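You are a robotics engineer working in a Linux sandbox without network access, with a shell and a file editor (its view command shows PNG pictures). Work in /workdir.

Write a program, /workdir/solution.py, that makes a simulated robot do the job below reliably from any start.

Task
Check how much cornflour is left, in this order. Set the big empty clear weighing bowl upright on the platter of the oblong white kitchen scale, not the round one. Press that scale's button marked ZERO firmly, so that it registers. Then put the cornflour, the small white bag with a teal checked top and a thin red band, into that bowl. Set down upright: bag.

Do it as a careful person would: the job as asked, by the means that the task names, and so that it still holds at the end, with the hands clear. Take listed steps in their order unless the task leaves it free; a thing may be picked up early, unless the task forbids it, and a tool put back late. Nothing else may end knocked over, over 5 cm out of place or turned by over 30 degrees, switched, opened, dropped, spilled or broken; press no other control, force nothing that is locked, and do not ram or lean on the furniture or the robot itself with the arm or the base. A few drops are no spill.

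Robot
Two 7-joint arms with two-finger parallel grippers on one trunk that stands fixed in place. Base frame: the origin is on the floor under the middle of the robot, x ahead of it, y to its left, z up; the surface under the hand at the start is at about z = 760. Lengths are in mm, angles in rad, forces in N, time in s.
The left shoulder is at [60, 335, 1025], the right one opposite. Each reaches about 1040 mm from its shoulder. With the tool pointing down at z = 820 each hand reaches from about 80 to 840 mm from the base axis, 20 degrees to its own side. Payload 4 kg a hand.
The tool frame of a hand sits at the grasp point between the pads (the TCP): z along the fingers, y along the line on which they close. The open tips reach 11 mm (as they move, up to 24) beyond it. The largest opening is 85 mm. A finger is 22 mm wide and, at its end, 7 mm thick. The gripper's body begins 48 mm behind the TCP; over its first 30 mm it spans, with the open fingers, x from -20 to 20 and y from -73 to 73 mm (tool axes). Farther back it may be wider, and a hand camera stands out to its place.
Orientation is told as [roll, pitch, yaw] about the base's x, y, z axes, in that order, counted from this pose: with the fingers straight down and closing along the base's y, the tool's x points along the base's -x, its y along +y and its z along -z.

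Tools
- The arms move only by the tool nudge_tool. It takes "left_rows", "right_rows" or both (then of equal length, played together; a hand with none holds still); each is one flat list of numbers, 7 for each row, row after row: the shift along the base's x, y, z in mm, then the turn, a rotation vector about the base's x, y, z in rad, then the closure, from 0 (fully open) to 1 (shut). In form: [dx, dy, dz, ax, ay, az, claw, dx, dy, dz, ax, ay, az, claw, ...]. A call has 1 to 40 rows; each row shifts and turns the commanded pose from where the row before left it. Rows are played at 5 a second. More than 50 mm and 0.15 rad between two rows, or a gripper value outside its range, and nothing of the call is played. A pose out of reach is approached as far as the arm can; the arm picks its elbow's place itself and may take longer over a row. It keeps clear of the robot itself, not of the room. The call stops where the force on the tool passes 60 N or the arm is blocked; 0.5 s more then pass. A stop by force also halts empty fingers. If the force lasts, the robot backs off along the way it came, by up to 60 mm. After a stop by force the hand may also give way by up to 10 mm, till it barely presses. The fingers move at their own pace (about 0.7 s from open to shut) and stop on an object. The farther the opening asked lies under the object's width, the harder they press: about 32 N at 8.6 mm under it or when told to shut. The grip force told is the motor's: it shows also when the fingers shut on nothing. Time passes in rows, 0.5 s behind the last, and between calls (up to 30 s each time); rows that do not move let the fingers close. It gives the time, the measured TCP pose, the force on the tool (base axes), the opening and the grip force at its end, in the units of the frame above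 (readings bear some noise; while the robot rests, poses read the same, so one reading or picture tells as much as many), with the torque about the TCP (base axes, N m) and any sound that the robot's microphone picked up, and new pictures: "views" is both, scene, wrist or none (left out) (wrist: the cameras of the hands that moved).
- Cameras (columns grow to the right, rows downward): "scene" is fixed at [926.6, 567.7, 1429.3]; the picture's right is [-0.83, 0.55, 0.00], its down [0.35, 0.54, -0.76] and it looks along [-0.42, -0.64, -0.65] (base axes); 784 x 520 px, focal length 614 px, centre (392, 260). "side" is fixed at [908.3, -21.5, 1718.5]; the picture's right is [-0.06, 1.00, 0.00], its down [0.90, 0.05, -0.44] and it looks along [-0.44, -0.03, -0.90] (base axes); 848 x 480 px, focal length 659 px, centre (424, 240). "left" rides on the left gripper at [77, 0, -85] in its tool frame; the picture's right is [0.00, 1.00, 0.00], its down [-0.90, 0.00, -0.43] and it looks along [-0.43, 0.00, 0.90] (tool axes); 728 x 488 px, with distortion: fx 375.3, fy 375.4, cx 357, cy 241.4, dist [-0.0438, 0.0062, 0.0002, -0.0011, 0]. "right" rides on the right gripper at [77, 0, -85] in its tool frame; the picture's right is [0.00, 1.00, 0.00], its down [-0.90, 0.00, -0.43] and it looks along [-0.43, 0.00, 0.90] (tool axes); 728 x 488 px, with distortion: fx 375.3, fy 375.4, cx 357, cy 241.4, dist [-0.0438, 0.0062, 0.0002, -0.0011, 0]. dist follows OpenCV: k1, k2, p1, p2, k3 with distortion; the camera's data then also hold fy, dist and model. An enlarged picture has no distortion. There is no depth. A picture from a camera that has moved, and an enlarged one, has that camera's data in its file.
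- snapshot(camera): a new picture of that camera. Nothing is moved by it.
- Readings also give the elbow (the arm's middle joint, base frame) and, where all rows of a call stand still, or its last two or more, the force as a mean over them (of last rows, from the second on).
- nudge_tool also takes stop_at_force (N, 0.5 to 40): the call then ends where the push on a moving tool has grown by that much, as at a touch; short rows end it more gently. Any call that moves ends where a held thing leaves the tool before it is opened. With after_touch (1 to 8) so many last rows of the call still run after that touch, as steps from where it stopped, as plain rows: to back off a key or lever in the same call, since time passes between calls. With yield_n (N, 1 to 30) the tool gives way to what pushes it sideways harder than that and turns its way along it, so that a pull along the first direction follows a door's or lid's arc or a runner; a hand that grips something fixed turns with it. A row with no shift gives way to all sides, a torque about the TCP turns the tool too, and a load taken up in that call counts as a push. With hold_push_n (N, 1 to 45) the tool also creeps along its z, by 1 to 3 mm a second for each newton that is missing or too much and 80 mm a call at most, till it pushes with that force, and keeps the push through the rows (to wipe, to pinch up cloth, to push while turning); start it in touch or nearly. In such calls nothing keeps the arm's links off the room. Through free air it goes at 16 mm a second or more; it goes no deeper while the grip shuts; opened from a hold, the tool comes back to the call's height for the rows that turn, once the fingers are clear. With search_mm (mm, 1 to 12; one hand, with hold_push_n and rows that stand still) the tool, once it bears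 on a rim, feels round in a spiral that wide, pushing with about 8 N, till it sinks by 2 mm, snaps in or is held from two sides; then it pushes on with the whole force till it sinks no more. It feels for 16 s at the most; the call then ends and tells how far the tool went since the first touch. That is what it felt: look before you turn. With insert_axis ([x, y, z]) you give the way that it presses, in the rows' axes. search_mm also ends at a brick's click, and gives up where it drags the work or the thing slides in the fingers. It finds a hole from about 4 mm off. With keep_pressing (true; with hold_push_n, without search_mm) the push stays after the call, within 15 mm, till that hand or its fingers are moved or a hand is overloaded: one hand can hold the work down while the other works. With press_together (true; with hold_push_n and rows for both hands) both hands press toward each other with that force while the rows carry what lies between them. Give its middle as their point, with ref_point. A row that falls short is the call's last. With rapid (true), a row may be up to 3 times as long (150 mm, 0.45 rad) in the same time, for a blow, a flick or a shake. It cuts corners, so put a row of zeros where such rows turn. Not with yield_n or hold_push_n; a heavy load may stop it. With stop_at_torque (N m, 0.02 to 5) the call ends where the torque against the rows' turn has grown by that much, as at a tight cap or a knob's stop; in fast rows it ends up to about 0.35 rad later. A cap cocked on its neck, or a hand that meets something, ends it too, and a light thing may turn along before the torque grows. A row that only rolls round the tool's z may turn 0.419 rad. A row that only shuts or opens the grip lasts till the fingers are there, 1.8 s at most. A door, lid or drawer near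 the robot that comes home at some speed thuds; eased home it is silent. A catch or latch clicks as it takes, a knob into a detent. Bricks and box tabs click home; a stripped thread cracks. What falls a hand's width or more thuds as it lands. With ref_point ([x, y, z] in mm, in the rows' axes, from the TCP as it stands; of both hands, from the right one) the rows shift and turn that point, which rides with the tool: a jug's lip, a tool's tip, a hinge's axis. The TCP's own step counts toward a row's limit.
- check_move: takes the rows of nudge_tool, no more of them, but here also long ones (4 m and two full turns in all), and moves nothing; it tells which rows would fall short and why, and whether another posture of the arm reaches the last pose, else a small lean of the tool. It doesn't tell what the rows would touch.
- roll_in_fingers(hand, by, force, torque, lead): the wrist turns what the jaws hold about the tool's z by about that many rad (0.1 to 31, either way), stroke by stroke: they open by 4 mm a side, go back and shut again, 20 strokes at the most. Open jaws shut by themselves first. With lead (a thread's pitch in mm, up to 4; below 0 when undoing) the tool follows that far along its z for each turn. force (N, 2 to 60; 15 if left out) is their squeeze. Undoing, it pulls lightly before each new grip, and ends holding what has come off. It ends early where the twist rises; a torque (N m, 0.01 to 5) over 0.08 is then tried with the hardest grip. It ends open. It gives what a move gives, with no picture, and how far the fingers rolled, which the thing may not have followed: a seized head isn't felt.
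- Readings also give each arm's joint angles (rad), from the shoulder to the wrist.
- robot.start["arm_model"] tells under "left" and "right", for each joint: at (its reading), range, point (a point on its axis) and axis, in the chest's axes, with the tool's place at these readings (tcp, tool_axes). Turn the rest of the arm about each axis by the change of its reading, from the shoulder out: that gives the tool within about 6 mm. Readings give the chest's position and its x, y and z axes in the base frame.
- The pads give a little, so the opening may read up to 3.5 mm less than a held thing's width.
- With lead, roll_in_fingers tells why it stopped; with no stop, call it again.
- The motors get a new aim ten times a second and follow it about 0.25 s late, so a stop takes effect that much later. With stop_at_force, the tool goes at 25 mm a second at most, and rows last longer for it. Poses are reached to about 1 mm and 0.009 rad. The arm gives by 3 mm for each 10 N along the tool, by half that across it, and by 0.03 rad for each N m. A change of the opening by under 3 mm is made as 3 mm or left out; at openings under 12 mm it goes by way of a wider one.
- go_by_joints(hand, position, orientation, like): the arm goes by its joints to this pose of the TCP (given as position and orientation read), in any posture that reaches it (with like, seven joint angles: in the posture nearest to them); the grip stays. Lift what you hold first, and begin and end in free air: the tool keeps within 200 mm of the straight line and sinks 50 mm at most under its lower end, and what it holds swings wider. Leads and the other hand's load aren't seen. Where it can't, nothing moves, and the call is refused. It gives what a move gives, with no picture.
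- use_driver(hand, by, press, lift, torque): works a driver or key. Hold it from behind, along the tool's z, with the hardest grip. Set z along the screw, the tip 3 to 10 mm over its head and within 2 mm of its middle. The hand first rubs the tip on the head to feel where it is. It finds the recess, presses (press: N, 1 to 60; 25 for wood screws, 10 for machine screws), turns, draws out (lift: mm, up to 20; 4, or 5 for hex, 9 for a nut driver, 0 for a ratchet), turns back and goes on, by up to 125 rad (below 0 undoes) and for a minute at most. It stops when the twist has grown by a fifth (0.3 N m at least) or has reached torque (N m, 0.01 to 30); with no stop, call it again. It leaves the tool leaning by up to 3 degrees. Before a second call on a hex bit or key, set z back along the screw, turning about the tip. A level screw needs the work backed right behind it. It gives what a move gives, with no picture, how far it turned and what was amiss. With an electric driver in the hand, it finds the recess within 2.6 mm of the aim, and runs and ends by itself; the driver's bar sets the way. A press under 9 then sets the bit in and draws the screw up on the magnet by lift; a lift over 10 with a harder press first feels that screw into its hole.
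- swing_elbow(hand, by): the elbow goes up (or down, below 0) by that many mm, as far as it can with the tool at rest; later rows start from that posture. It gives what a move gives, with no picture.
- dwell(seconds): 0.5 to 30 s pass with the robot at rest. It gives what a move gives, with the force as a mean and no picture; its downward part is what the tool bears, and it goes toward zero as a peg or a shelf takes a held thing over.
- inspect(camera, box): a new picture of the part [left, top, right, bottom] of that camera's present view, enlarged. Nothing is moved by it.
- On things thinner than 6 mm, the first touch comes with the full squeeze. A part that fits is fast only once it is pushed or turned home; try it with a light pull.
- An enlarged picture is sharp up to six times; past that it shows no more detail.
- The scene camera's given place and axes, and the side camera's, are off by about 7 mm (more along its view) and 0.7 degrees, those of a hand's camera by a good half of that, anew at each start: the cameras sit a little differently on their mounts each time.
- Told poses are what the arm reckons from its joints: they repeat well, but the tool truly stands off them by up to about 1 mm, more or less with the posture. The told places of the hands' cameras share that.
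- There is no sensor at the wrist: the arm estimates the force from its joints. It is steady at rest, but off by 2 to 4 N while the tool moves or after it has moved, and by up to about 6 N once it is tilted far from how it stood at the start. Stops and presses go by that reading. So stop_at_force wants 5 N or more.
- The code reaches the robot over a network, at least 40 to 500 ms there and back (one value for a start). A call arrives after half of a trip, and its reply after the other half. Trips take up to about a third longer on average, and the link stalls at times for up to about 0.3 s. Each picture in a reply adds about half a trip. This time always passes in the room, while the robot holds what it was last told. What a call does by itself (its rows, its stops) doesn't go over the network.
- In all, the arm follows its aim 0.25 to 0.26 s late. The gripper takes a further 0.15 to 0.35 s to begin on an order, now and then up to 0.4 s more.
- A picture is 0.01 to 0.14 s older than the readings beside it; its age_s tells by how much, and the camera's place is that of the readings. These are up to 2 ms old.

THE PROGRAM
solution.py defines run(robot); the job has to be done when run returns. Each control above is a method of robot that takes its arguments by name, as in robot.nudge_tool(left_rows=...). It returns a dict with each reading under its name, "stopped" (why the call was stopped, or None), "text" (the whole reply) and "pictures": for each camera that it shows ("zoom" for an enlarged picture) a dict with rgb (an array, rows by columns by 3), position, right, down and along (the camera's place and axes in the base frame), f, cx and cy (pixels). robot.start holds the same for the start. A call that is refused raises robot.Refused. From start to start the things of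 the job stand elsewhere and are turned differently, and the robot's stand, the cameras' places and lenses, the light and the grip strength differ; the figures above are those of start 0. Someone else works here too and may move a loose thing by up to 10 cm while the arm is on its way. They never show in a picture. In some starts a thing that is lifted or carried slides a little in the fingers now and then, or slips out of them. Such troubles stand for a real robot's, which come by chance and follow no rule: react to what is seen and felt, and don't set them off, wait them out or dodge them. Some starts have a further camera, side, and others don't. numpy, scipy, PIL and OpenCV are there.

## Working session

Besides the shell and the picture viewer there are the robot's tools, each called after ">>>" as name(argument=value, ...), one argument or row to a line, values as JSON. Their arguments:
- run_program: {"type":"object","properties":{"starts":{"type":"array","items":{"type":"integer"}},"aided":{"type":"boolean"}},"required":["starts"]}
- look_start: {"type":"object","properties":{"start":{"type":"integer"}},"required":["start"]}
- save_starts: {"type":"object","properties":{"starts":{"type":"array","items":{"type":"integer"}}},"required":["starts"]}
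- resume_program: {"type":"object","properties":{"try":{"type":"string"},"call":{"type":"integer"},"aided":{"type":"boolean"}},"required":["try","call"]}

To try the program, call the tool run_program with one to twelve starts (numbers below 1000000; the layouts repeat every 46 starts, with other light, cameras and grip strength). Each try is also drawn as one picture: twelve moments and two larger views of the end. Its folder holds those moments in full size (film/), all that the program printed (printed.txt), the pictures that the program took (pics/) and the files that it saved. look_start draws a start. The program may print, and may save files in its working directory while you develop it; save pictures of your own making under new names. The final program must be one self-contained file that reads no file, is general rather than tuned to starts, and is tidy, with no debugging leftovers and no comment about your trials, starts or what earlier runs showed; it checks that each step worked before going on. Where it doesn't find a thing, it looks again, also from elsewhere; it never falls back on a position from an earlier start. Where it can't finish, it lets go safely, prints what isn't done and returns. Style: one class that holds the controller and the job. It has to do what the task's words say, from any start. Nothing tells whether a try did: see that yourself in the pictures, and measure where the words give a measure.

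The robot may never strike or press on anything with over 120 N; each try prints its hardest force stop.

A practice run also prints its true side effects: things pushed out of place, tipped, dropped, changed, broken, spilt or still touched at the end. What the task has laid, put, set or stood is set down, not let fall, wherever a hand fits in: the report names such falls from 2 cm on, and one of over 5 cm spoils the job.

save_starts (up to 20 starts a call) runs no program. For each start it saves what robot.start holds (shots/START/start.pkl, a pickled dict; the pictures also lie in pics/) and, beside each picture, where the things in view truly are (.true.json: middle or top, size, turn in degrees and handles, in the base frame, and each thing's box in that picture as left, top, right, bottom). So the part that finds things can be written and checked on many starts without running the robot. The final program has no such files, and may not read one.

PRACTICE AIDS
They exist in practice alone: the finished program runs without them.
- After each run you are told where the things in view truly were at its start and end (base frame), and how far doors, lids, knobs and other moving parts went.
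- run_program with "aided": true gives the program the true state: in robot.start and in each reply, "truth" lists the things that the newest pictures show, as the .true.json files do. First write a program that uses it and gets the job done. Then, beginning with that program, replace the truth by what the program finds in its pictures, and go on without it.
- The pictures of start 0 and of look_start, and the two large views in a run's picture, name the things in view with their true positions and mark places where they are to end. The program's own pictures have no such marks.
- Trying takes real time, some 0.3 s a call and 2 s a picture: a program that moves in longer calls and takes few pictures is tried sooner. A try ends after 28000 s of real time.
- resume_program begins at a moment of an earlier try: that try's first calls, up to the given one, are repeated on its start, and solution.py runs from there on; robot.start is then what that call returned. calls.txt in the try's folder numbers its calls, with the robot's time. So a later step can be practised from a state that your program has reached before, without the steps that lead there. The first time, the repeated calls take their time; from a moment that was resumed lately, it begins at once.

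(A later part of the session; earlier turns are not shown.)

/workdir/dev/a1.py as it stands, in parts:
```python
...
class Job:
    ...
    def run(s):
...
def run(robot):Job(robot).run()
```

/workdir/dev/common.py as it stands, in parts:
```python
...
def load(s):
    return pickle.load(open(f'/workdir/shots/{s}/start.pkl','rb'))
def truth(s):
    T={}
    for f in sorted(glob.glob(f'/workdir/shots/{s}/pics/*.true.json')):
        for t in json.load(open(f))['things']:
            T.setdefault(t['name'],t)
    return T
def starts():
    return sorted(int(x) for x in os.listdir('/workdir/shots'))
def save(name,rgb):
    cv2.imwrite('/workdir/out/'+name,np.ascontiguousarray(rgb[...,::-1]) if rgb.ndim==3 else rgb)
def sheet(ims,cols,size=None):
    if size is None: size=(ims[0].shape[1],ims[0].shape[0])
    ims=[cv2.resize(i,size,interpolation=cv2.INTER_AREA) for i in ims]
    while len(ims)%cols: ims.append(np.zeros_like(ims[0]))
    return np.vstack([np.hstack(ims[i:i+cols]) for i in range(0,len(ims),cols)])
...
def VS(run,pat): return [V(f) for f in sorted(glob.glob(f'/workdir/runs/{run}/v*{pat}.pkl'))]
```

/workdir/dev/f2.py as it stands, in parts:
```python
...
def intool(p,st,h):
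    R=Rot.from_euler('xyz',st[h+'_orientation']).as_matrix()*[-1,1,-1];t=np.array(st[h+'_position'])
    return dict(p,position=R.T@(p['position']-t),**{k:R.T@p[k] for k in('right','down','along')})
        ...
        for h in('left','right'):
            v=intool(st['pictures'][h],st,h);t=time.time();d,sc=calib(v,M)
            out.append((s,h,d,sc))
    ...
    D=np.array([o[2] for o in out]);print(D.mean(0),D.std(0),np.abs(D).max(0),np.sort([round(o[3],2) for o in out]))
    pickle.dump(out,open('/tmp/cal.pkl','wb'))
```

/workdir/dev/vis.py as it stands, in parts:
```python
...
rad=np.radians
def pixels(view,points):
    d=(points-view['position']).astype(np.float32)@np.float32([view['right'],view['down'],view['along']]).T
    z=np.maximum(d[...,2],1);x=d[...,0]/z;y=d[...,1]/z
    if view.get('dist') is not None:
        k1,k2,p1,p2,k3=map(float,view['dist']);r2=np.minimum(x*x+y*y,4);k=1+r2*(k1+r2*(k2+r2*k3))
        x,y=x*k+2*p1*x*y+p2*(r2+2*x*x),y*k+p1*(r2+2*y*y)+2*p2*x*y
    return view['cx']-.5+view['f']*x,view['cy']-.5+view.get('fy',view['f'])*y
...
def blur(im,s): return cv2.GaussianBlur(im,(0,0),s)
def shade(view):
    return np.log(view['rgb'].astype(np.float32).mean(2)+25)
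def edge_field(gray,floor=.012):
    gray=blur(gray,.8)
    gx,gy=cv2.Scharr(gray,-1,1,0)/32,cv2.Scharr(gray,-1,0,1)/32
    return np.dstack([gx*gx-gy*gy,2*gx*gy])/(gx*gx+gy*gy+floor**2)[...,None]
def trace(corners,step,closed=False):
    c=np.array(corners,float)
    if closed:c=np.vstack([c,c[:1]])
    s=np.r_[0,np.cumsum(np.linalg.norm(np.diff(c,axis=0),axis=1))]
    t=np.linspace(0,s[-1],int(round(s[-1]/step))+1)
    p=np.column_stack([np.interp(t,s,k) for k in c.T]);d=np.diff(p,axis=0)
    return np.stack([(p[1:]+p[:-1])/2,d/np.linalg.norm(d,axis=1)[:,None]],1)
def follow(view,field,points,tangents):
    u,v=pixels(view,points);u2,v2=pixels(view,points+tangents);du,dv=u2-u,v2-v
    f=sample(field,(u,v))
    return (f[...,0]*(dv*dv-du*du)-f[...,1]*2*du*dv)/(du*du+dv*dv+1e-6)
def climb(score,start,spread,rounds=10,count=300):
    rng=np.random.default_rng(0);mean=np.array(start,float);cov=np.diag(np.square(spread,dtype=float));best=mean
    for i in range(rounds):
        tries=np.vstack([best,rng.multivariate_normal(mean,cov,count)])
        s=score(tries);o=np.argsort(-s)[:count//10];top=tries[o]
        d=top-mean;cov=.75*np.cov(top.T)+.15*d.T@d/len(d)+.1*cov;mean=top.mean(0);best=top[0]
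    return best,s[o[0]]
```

View /workdir/out/a.png

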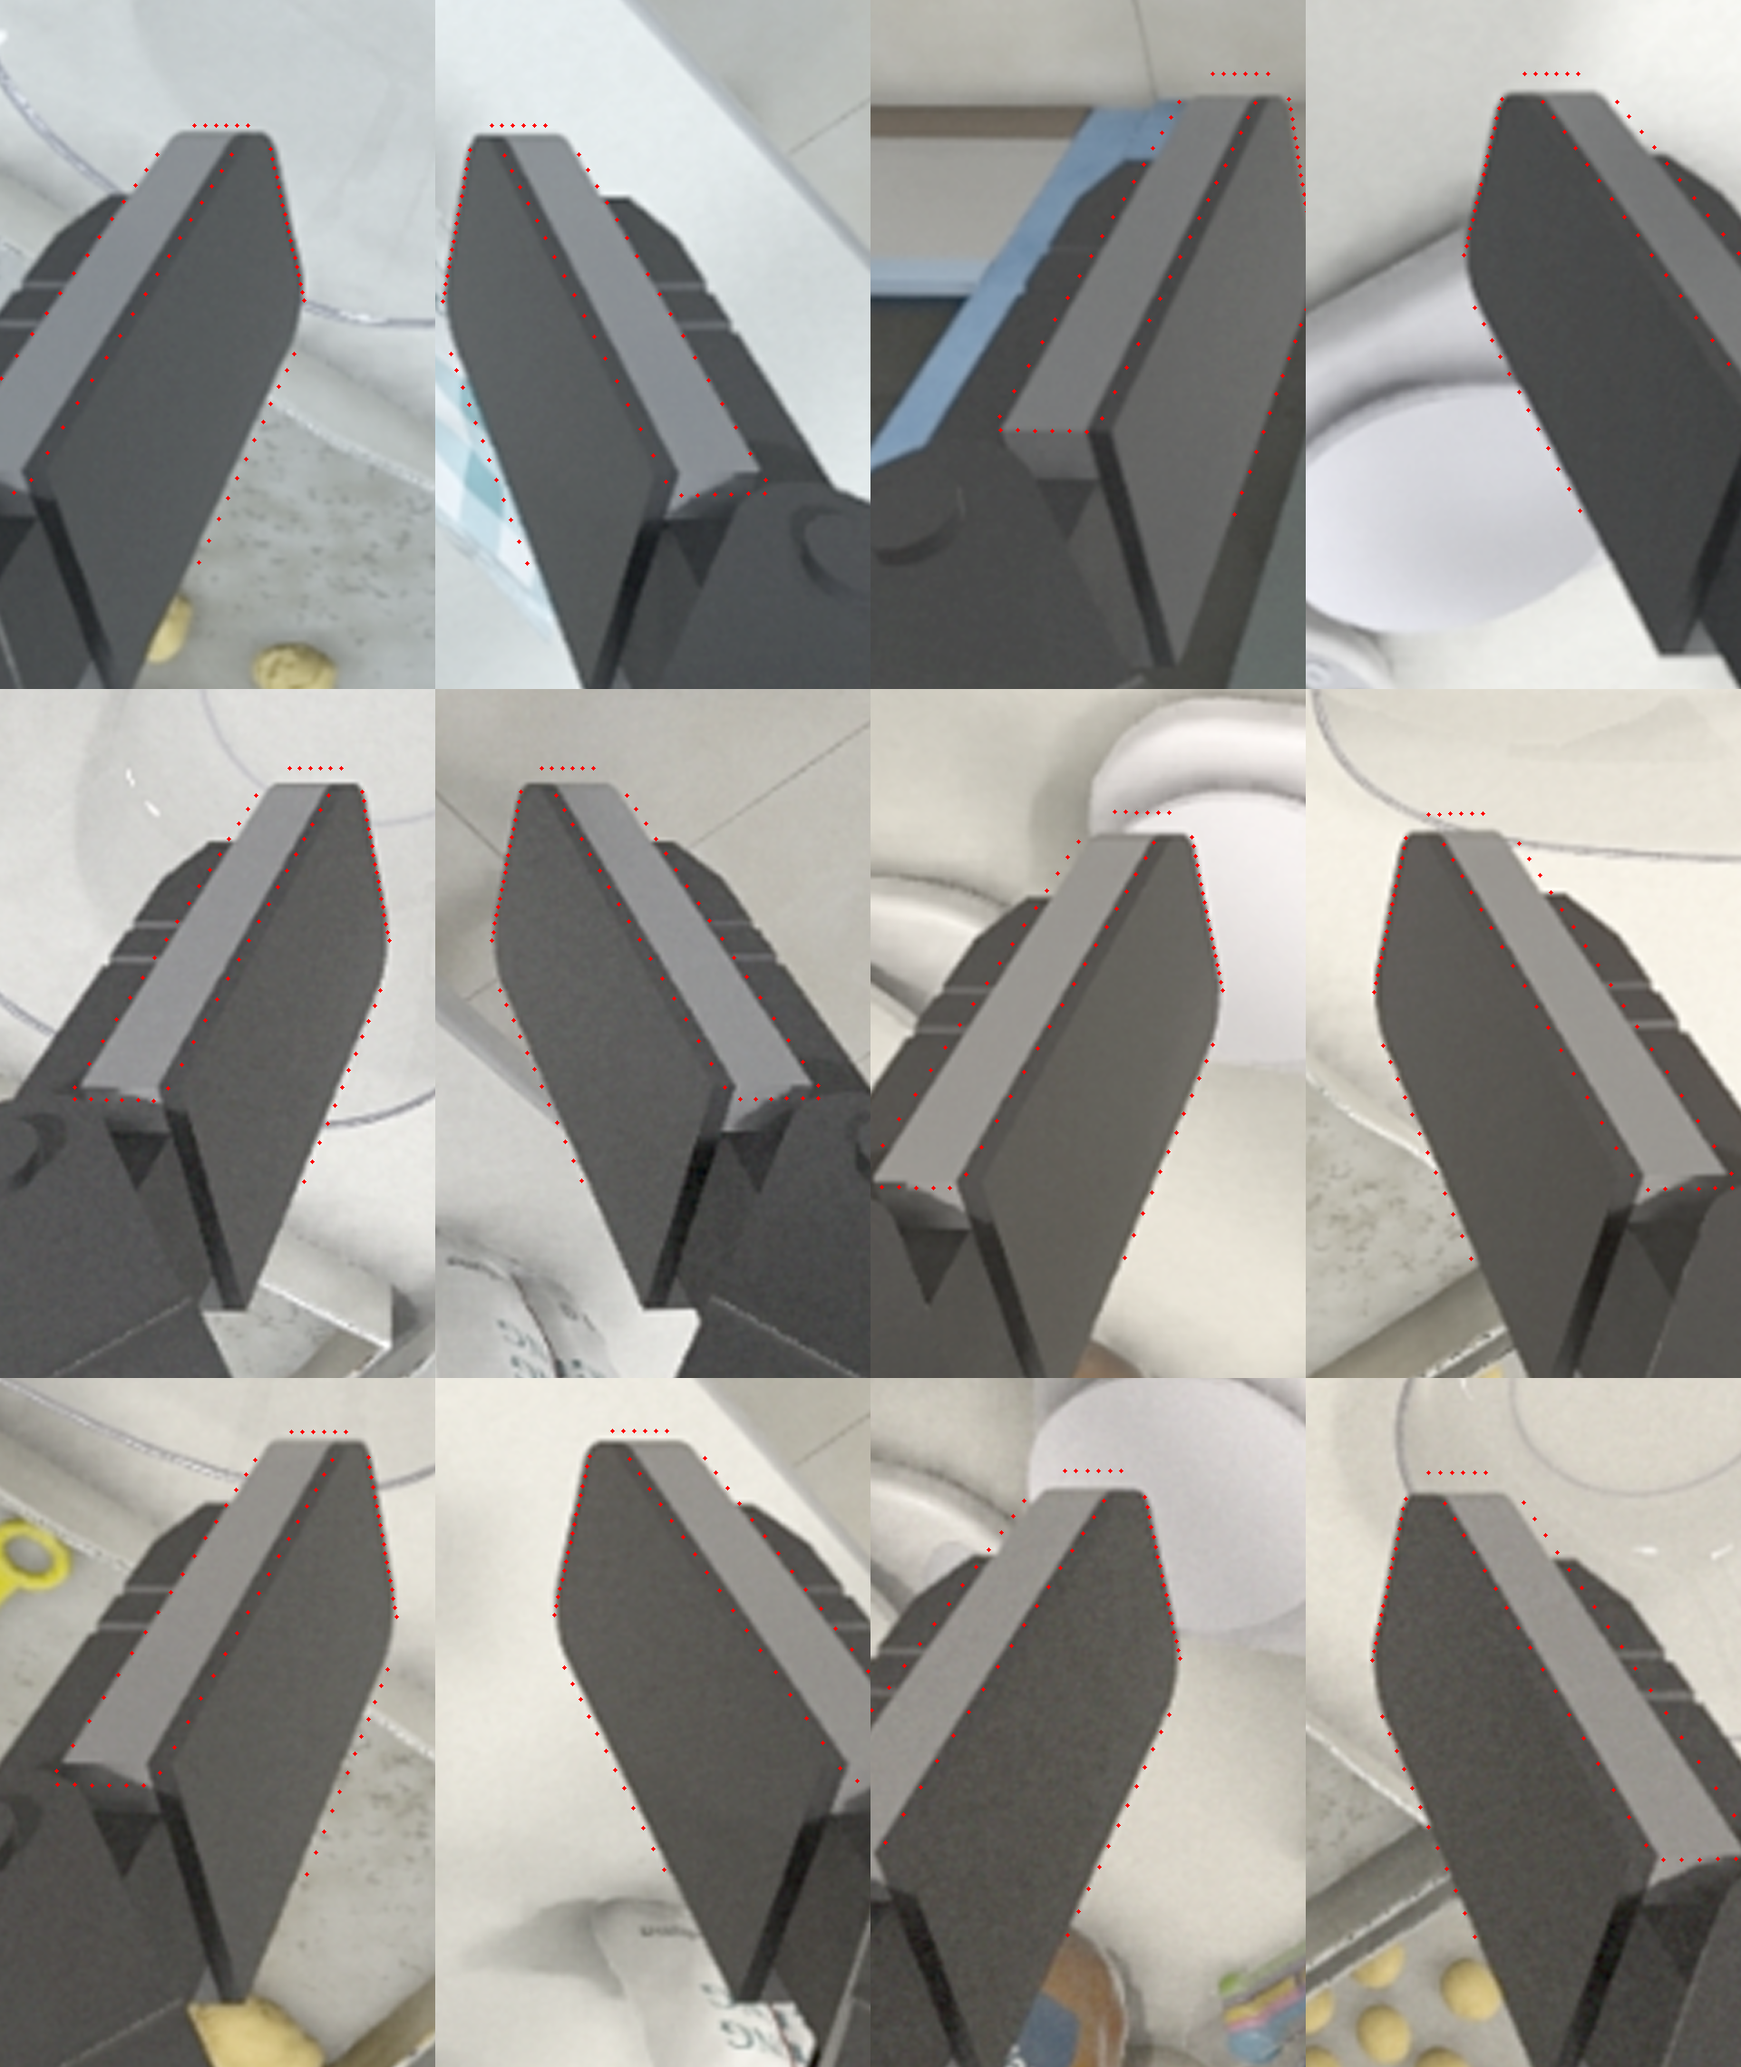

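```bash
cd /workdir/dev; cat > f4.py <<'E'
from f2 import *
out=pickle.load(open('/tmp/cal.pkl','rb'))
def fing(q):
    yi,ym,yo,zt,zr,xw,xt,xf=q
    L=[]
    for s in(1,-1):
        for a,b,n in [((xt,yi+1,zt),(xt,yo-1,zt),8),((-8,yi,zt),(8,yi,zt),14),((xf,yi,zt-3),(xf,yi,-24),18),((xw,yo,zt-3),(xw,yo,zr),16),((xw,ym,zt-3),(xw,ym,zr),16),((xw,ym,zr),(xw,yo,zr),8)]:
            a,b=np.array([a,b])*[1,s,1];L.append(trace([a,b],np.linalg.norm(a-b)/n))
    return np.vstack(L)
q=np.array([42.5,43.8,49.7,11,-26,11,9.3,-10.5])
V_=[]
for s,h,d,sc in out:
    st=load(s);v=intool(st['pictures'][h],st,h);F=blur(edge_field(shade(v),.03),1.2);V_.append([v,F,d])
from scipy.optimize import minimize
for it in range(6):
    M=fing(q)
    for e in V_:
        v,F,d=e;e[2]=climb(lambda d:follow(v,F,M[:,0]-d[:,None],M[:,1]).mean(1),d,[1.2]*3,6,200)[0]
    f=lambda q:-np.mean([follow(v,F,fing_[None,:,0]-d,fing_[:,1]).mean() for fing_ in [fing(q)] for v,F,d in V_])
    r=minimize(f,q,method='Nelder-Mead',options=dict(initial_simplex=np.vstack([q,q+np.eye(8)*.4]),maxfev=300));q=r.x
    D=np.array([e[2] for e in V_]);print(np.round(q,2),round(r.fun,3),D.mean(0).round(2),D.std(0).round(2))
E
python f4.py
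```

```text
[ 42.46  44.33  49.33  11.06 -25.83  10.91   9.19 -10.26] -0.767 [ 0.07 -0.31  1.35] [3.07 2.85 4.52]
[ 42.46  44.33  49.33  11.06 -25.83  10.91   9.19 -10.26] -0.769 [ 0.07 -0.3   1.33] [3.07 2.85 4.53]
[ 42.46  44.33  49.33  11.06 -25.83  10.91   9.19 -10.26] -0.769 [ 0.07 -0.3   1.33] [3.07 2.85 4.53]
[ 42.46  44.33  49.33  11.06 -25.83  10.91   9.19 -10.26] -0.769 [ 0.07 -0.3   1.33] [3.07 2.85 4.53]
[ 42.46  44.33  49.33  11.06 -25.83  10.91   9.19 -10.26] -0.769 [ 0.07 -0.3   1.33] [3.07 2.85 4.53]
[ 42.46  44.33  49.33  11.06 -25.83  10.91   9.19 -10.26] -0.769 [ 0.07 -0.3   1.33] [3.07 2.85 4.53]
```

```bash
cd /workdir/dev; cat >> vis.py <<'E'
from scipy import fft
def oval(x,y,z,a,b,power=2.):
    t=np.linspace(0,2*np.pi,120,endpoint=False);c,s=np.cos(t),np.sin(t)
    r=(np.abs(c)**power+np.abs(s)**power)**(-1/power)
    return np.c_[x+a*r*c,y+b*r*s,np.full(len(t),z)]
def flat(corners,z): return np.c_[corners,np.full(len(corners),z)]
def mirrored(corners,y): return np.array(corners,float)[::-1]*[1,-1]+[0,2*y]
def pad_edges(yi=42.5,ym=44.3,yo=49.3,zt=11,zr=-25.8,xw=10.9,xt=9.2,xf=-10.3):
    return np.vstack([trace(np.array(e)*[1,s,1],st) for s in(1,-1) for e,st in [(((xt,yi+1,zt),(xt,yo-1,zt)),.6),(((-8,yi,zt),(8,yi,zt)),1.2),(((xf,yi,8),(xf,yi,-24)),2),(((xw,yo,8),(xw,yo,zr)),2),(((xw,ym,8),(xw,ym,zr)),2),(((xw,ym,zr),(xw,yo,zr)),.6)]])
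PADS=pad_edges()
def calibrate(v):
    F=edge_field(shade(v),.03)
    g=np.mgrid[-14:14.1:1.4,-12:12.1:1.2,-20:20.1:2].reshape(3,-1).T@np.array([v['right'],v['down'],v['along']])
    sc=lambda F:lambda d:follow(v,F,PADS[:,0]-d[:,None],PADS[:,1]).mean(1)
    s=sc(blur(F,3))(g);d=g[s.argmax()]
    return climb(sc(blur(F,1.2)),d,[1.2]*3,6,200)
def placed(poses,model):
    c,s=np.cos(poses[:,3:4]),np.sin(poses[:,3:4])
    spin=lambda p:np.stack([c*p[:,0]-s*p[:,1],s*p[:,0]+c*p[:,1],0*c+p[:,2]],-1)
    return spin(model[:,0])+poses[:,None,:3],spin(model[:,1])
def refine(model,views,pose,spread,floor=.012,sig=(3,1.2)):
    fields=[edge_field(shade(v),floor) for v in views]
    for k,s in enumerate(sig):
        fs=[blur(f,s) for f in fields]
        score=lambda P:np.mean([follow(v,f,*placed(P,model)).mean(1) for v,f in zip(views,fs)],0)
        pose,q=climb(score,pose,np.array(spread)/(1+3*k),6,200)
    return pose,q
E
cat > data.py <<'E'
from common import *
from vis import *
RUNS=sorted(os.path.basename(r) for r in glob.glob('/workdir/runs/009_*')+glob.glob('/workdir/runs/010_*'))
def intool(p,st,h):
    R=Rot.from_euler('xyz',st[h+'_orientation']).as_matrix()*[-1,1,-1];t=np.array(st[h+'_position'])
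    return dict(p,position=R.T@(p['position']-t),**{k:R.T@p[k] for k in('right','down','along')})
def axes(p): return np.array([p['right'],p['down'],p['along']])
try:CAL=pickle.load(open('/tmp/CAL.pkl','rb'))
except Exception:CAL={}
def cal(s,h):
    if (s,h) not in CAL:
        st=load(s);v=intool(st['pictures'][h],st,h);CAL[s,h]=axes(v)@calibrate(v)[0];pickle.dump(CAL,open('/tmp/CAL.pkl','wb'))
    return CAL[s,h]
def fixed(p,s,h): return dict(p,position=p['position']+cal(s,h)@axes(p)) if h in('left','right') else p
def RV(run,tag,fix=True):
    s=int(run.split('start')[1]);return [fixed(p,s,p['cam']) if fix else p for p in VS(run,tag)]
def TR(p): return {t['name']:t for t in p['truth']}
def SV(s): return {c:dict(fixed(p,s,c),cam=c) for c,p in load(s)['pictures'].items()}
def draw(v,pts,K=2,col=(255,0,0),im=None):
    if im is None:im=cv2.resize(v['rgb'],None,fx=K,fy=K,interpolation=cv2.INTER_CUBIC)
    for x,y in zip(*pixels(v,pts.reshape(-1,3))):
        if abs(x)<5000 and abs(y)<5000:cv2.circle(im,(int((x+.5)*K),int((y+.5)*K)),1,col,-1)
    return im
def scale_true(T):
    return np.r_[T['scale platter']['top'][:2],760,rad(T['kitchen scale']['yaw']-90)]
def bowl_true(T):
    t=T['weighing bowl'];return np.r_[t['centre'][:2],t['foot_top_z'][0],rad(t['yaw'])]
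E
cat > s1.py <<'E'
from data import *
def scale_model(q,body=False):
    v0,pu,pa,pb,pn,zp,k0,k1,k2,k3,kv0,kv1,zk,l0,l1,lv,zl,pr,pz=q
    key=[(k0,kv0),(k1,kv0),(k2,kv1),(k3,kv1)]
    L=[trace(oval(pu,v0,zp,pa,pb,pn),3,True),trace(flat(key,zk),2,True),trace(flat(mirrored(key,v0),zk),2,True),
       trace(flat([(l0,v0-lv),(l1,v0-lv),(l1,v0+lv),(l0,v0+lv)],zl),2,True),trace(oval(0,0,pz,pr,pr),4,True)]
    return np.vstack(L)
q0=np.array([-3,96,20.2,63.3,3.2,28,82.5,110,105,86.5,31,53.3,29,87,106,20,30,56,40])
if __name__=='__main__':
    M=scale_model(q0)
    for fix in(False,True):
        E=[]
        for r in RUNS:
            for tag in('scale','key'):
                for p in RV(r,tag,fix):
                    t=scale_true(TR(p));P,sc=refine(M,[p],t,[4,4,0 if fix else 0,.02])
                    z=P[:2]+(Rot.from_rotvec([0,0,P[3]]).apply([96,41,0]))[:2]-TR(p)['scale zero button']['handles'][0][:2]
                    E.append(np.r_[P[:2]-t[:2],np.degrees(P[3]-t[3]),z,sc])
                    if fix:print(r,tag,E[-1].round(2))
        E=np.array(E);print(E.mean(0).round(2),E.std(0).round(2),np.abs(E).max(0).round(1))
E
python s1.py
```

```text
[ 0.08 -0.27 -0.05  0.68 -0.18  0.71] [3.34 4.25 0.29 3.37 4.31 0.03] [ 7.2 11.2  0.9  8.2 12.   0.8]
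009_start12 scale [ 0.77 -3.48  0.16  1.03 -3.16  0.75]
009_start12 key [-0.7  -3.23  0.14 -0.42 -2.88  0.69]
009_start22 scale [-0.82  1.74  0.08 -0.43  0.94  0.74]
009_start22 key [-0.43  0.65 -0.24  0.52 -0.01  0.72]
009_start30 scale [ 1.38  2.82 -0.03  1.95  3.07  0.74]
009_start30 key [ 2.33  0.01 -0.16  3.15  0.32  0.73]
010_start1 scale [ 1.19 -0.77 -0.41  2.45 -0.35  0.72]
010_start1 key [-2.5  -0.94 -0.57 -0.98 -0.46  0.64]
010_start16 scale [ 1.27 -2.66  0.64  1.08 -3.11  0.74]
010_start16 key [ 0.36 -1.07  0.65  0.15 -1.52  0.69]
010_start19 scale [ 2.22 -1.83 -0.15  3.   -1.53  0.76]
010_start19 key [ 0.16 -1.46 -0.16  0.97 -1.15  0.73]
010_start2 scale [ 0.39 -2.76 -0.32  1.48 -3.39  0.74]
010_start2 key [-3.13 -1.62 -0.27 -2.13 -2.27  0.74]
010_start24 scale [-2.02  1.79 -0.01 -1.61  2.37  0.74]
010_start24 key [-2.04  1.43 -0.3  -1.35  2.47  0.7 ]
010_start3 scale [ 2.53 -0.83 -0.01  3.07 -0.6   0.75]
010_start3 key [ 0.19 -1.65 -0.1   0.88 -1.38  0.69]
010_start30 scale [ 1.38  2.82 -0.03  1.95  3.07  0.74]
010_start30 key [ 2.47  0.18 -0.22  3.38  0.51  0.7 ]
010_start34 scale [-1.09  0.19 -0.18 -0.25  0.51  0.73]
010_start34 key [-0.98  0.65 -0.34  0.15  1.03  0.66]
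010_start4 scale [-0.28  0.21  0.32 -0.32  0.3   0.75]
010_start4 key [ 0.05 -0.49  0.28  0.09 -0.38  0.71]
010_start6 scale [-0.87  0.64  0.37 -0.99 -0.3   0.71]
010_start6 key [-1.19  1.95  0.03 -0.73  1.16  0.67]
[ 0.02 -0.3  -0.03  0.62 -0.26  0.72] [1.53 1.74 0.3  1.54 1.82 0.03] [3.1 3.5 0.7 3.4 3.4 0.8]
```

```bash
cd /workdir/dev; cat > s2.py <<'E'
from s1 import *
from scipy.optimize import minimize
def bowl_model(q):
    a,b,n,z,r,zr=q
    return np.vstack([trace(oval(0,0,z,a,b,n),4,True),trace(oval(0,0,zr,r,r),5,True)])
def tune(make,q,views,steps,sig=1.5):
    Vs=[[p,blur(edge_field(shade(p)),sig),t] for p,t in views]
    for it in range(3):
        M=make(q)
        for e in Vs:
            p,F,t=e;e[2]=climb(lambda P:follow(p,F,*placed(P,M)).mean(1),t,[2,2,0,.015],7,150)[0]
        def f(q):
            M=make(q);return -np.mean([follow(p,F,*placed(t[None],M)).mean() for p,F,t in Vs])
        r=minimize(f,q,method='Nelder-Mead',options=dict(initial_simplex=np.vstack([q,q+np.diag(steps)]),maxfev=60*len(q),adaptive=True));q=r.x
        print(q.round(1).tolist(),round(r.fun,3))
    E=np.array([e[2]-v[1] for e,v in zip(Vs,views)]);print(E.mean(0).round(3),E.std(0).round(3),np.abs(E).max(0).round(3))
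    return q
if __name__=='__main__':
    views=[(p,scale_true(TR(p))) for r in RUNS for tag in('scale','key','bowl_set','bag_set') for p in RV(r,tag) if 'scale platter' in TR(p) and 'kitchen scale' in TR(p)]
    tune(scale_model,q0,views,np.ones(len(q0))*.6)
    views=[(p,bowl_true(TR(p))) for r in RUNS for tag in('bowl_hover','bowl_near','bowl_set','bag_set') for p in RV(r,tag) if 'weighing bowl' in TR(p)]
    tune(bowl_model,np.array([123.3,89.8,3,63.5,50,2]),views,[1,1,.1,1,1,1],2.5)
E
python s2.py
```

```text
[-2.9, 96.1, 20.7, 63.0, 2.8, 28.1, 82.2, 110.4, 105.5, 87.1, 30.8, 52.5, 29.2, 86.5, 105.5, 19.8, 29.9, 55.7, 38.9] -0.661
[-2.9, 96.1, 20.7, 63.0, 2.8, 28.1, 82.2, 110.4, 105.5, 87.1, 30.8, 52.5, 29.2, 86.5, 105.5, 19.8, 29.9, 55.7, 38.9] -0.662
[-2.9, 96.1, 20.7, 63.0, 2.8, 28.1, 82.2, 110.4, 105.5, 87.1, 30.8, 52.5, 29.2, 86.5, 105.5, 19.8, 29.9, 55.7, 38.9] -0.662
[ 0.421 -0.51   0.     0.   ] [2.016 1.727 0.    0.008] [4.864 3.573 0.    0.04 ]
[123.4, 90.3, 2.9, 63.7, 56.9, -4.1] -0.466
[123.4, 90.4, 2.9, 63.7, 56.9, -4.1] -0.47
[123.4, 90.4, 2.9, 63.7, 56.9, -4.1] -0.47
[ 0.717 -1.521  0.     0.005] [2.029 2.136 0.    0.017] [4.241 7.395 0.    0.061]
```

```bash
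cd /workdir/dev; cat > s3.py <<'E'
from s2 import *
views=[(p,bowl_true(TR(p))) for r in RUNS for tag in('bowl_hover','bowl_near') for p in RV(r,tag) if 'weighing bowl' in TR(p)]
for s in starts()[:30]:
    p=SV(s)['left'];t=bowl_true(truth(s));u,v=pixels(p,t[None,:3])
    if 150<u<580 and 100<v<320:views.append((p,t))
q=tune(bowl_model,np.array([123.3,90,2.9,63.5,50,2]),views,[1,1,.1,1,1,1],2)
M=bowl_model(q);ims=[]
for p,t in views[:12:2]+views[-3:]:
    P,sc=refine(M,[p],t,[3,3,0,.03],sig=(4,2));print((P-t).round(2),sc.round(2))
    ims.append(draw(p,placed(P[None],M)[0],1))
save('a.png',sheet(ims,3))
E
python s3.py
```

```text
[123.2, 90.2, 2.9, 63.9, 52.8, 1.4] -0.538
[123.2, 90.2, 2.9, 63.9, 52.9, 1.7] -0.543
[123.2, 90.2, 2.9, 63.9, 52.9, 1.7] -0.543
[ 0.336 -0.26   0.     0.001] [1.984 1.631 0.    0.015] [4.141 4.151 0.    0.042]
[ 0.99 -4.16  0.   -0.02] 0.5
[ 2.5  -1.53  0.    0.03] 0.6
[ 2.62 -1.68  0.   -0.01] 0.63
[ 4.13 -0.41  0.    0.01] 0.52
[ 1.08 -1.21  0.    0.04] 0.51
[ 1.83 -1.04  0.    0.02] 0.37
[ 0.09 -0.16  0.    0.01] 0.67
[-2.45  2.91  0.    0.01] 0.62
[-2.44 -1.75  0.    0.01] 0.58
```

View /workdir/out/a.png

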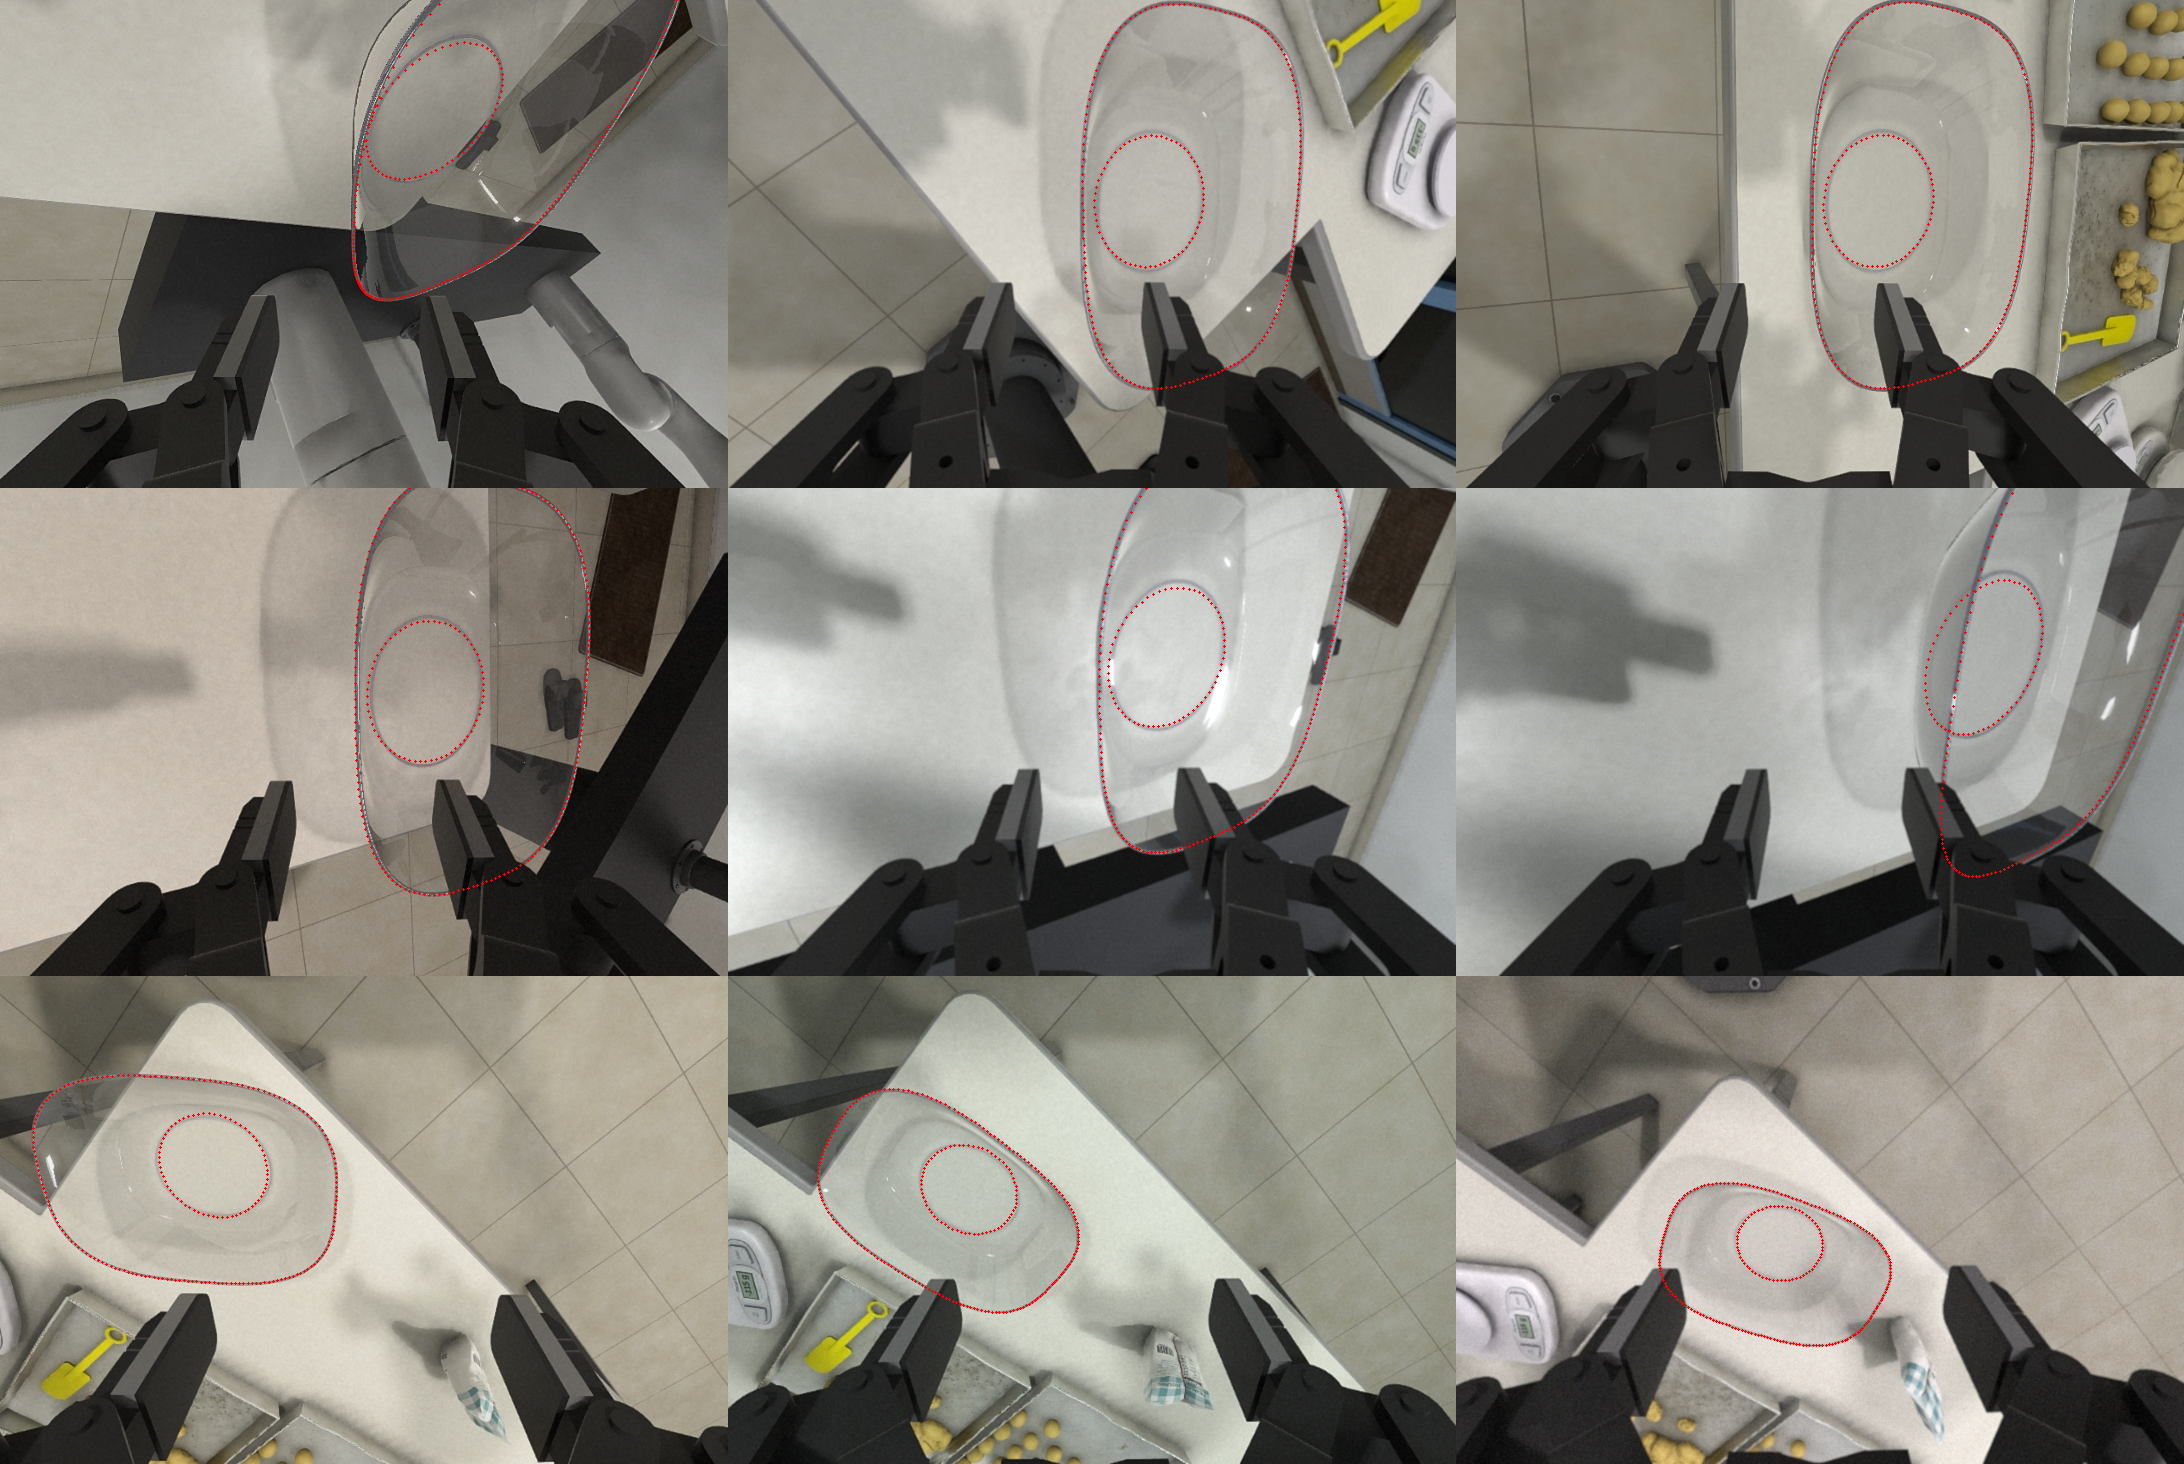

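```bash
cd /workdir/dev; cat >> vis.py <<'E'
def scale_outline():
    key=[(82.2,30.8),(110.4,30.8),(105.5,52.5),(87,52.5)]
    side=[(123,0),(121,35),(115,60),(108,71),(96,75),(-25,70.5),(-45,62),(-56,48),(-60,15)]
    return np.vstack([trace(oval(96,-2.9,29,20.7,63,2.8),3,True),trace(flat(key,29),2,True),trace(flat(mirrored(key,-2.9),29),2,True),
       trace(flat([(86.5,-22.7),(105.5,-22.7),(105.5,17),(86.5,17)],29),2,True),trace(oval(0,0,39,55.7,55.7),3,True),
       trace(flat(np.vstack([side,mirrored(side,-1.7)]),20),6,True)])
SCALE=scale_outline()
BOWL=np.vstack([trace(oval(0,0,64,123.2,90.2,2.9),4,True),trace(oval(0,0,2,52.9,52.9),5,True)])
def search(model,views,low,high,base,yaws,cell=3.,count=4):
    margin=np.abs(model[:,0,:2]).max()+20;origin=np.array(low)-margin
    nx,ny=[fft.next_fast_len(int(n)) for n in (np.array(high)+margin-origin)/cell]
    fine=(np.mgrid[:2*ny,:2*nx][::-1].transpose(1,2,0)-.5)*cell/2+origin
    levels=np.unique(model[:,0,2].round());spectra=[]
    for v in views:
        gray=shade(v);sp=[]
        for z in levels:
            u,w=pixels(v,np.dstack([fine,np.full(fine.shape[:2],base+z)]))
            inside=(u>3)&(u<gray.shape[1]-4)&(w>3)&(w<gray.shape[0]-4)
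            f=edge_field(cv2.remap(gray,u,w,cv2.INTER_LINEAR,borderMode=cv2.BORDER_REPLICATE))*inside[...,None]
            f=cv2.resize(blur(f.astype(np.float32),1.2),(nx,ny),interpolation=cv2.INTER_AREA)
            sp.append(fft.fft2(f[...,0]+1j*f[...,1]))
        spectra.append(sp)
    best=np.full((ny,nx),-1,np.float32);turn=np.zeros((ny,nx))
    for yaw in yaws:
        p,t=(a[0] for a in placed(np.array([[0,0,0,yaw]]),model));ts=[]
        for z in levels:
            on=p[:,2].round()==z;T=np.zeros((ny,nx),np.complex64);ij=np.round(p[on]/cell).astype(int)
            np.add.at(T,(ij[:,1],ij[:,0]),-(t[on,0]+1j*t[on,1])**2/len(p));ts.append(fft.fft2(T).conj())
        total=0
        for v,sp in zip(views,spectra):
            s=np.ascontiguousarray(fft.ifft2(sum(a*b for a,b in zip(sp,ts))).real)
            k=2*int(round((5 if v.get('dist') is not None else 16)/cell))+1
            total=total+np.maximum(cv2.dilate(s,cv2.getStructuringElement(cv2.MORPH_ELLIPSE,(k,k))),0)**2+.1*np.maximum(s,0)**2
        turn[total>best]=yaw;best=np.maximum(best,total)
    xy=np.mgrid[:ny,:nx][::-1].transpose(1,2,0)*cell+origin
    best[((xy<low)|(xy>high)).any(2)]=0;found=[]
    for _ in range(count):
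        i=np.unravel_index(best.argmax(),best.shape);found.append((np.r_[xy[i],base,turn[i]],float(best[i])**.5))
        best[np.linalg.norm(xy-xy[i],axis=2)<50]=0
    return found
E
cat > g1.py <<'E'
from data import *
import sys,time
cams=sys.argv[1].split(',')
for s in starts()[:int(sys.argv[2])]:
    V_=SV(s);T=truth(s);vs=[V_[c] for c in cams];line=f'{s:3d}'
    for M,t,yaws,per in((BOWL,bowl_true(T),rad(np.arange(0,180,6)),np.pi),(SCALE,scale_true(T),rad(np.arange(0,360,5)),2*np.pi)):
        t0=time.time();F=search(M,vs,(150,-650),(1000,750),760,yaws)
        e=[np.linalg.norm(f[0][:2]-t[:2]) for f in F];dy=np.degrees((F[0][0][3]-t[3]+per/2)%per-per/2)
        line+=f' | err {e[0]:4.0f} {dy:4.0f} sc {F[0][1]:.2f} 2nd {F[1][1]:.2f} {"" if e[0]<25 else "BAD"+str(np.round(e))} t {time.time()-t0:.1f}'
    print(line,flush=True)
E
export OMP_NUM_THREADS=1 OPENBLAS_NUM_THREADS=1; python -c "
from data import *
for s in starts():
    for h in('left','right'):cal(s,h)"; (python g1.py scene,left,right 52 > /tmp/g1a.txt &  python g1.py scene 52 > /tmp/g1b.txt; wait); cat /tmp/g1a.txt; cut -c1-150 /tmp/g1b.txt
```

```text
  0 | err    2   -2 sc 1.06 2nd 0.50  t 0.7 | err    2   -1 sc 0.81 2nd 0.49  t 1.6
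  1 | err    3    1 sc 0.97 2nd 0.43  t 0.8 | err    6   -1 sc 0.78 2nd 0.43  t 1.6
  2 | err    2   -1 sc 1.11 2nd 0.48  t 0.8 | err    5   -1 sc 0.92 2nd 0.53  t 1.6
  0 | err    3   -2 sc 0.61 2nd 0.34  t 0.4 | err    5   -1 sc 0.52 2nd 0.27  t 0.9
  1 | err   18    1 sc 0.54 2nd 0.35  t 0.4 | err   15   -1 sc 0.43 2nd 0.27  t 1.0
  2 | err   10   -1 sc 0.71 2nd 0.31  t 0.4 | err   12   -1 sc 0.56 2nd 0.30  t 0.9Traceback (most recent call last):
  File "/workdir/dev/g1.py", line 6, in <module>
    for M,t,yaws,per in((BOWL,bowl_true(T),rad(np.arange(0,180,6)),np.pi),(SCALE,scale_true(T),rad(np.arange(0,360,5)),2*np.pi)):
                                                                                 ~~~~~~~~~~^^^
  File "/workdir/dev/data.py", line 25, in scale_true
    return np.r_[T['scale platter']['top'][:2],760,rad(T['kitchen scale']['yaw']-90)]
                                                       ~^^^^^^^^^^^^^^^^^
KeyError: 'kitchen scale'
Traceback (most recent call last):
  File "/workdir/dev/g1.py", line 6, in <module>
    for M,t,yaws,per in((BOWL,bowl_true(T),rad(np.arange(0,180,6)),np.pi),(SCALE,scale_true(T),rad(np.arange(0,360,5)),2*np.pi)):
                                                                                 ~~~~~~~~~~^^^
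  File "/workdir/dev/data.py", line 25, in scale_true
    return np.r_[T['scale platter']['top'][:2],760,rad(T['kitchen scale']['yaw']-90)]
                                                       ~^^^^^^^^^^^^^^^^^
KeyError: 'kitchen scale'
```

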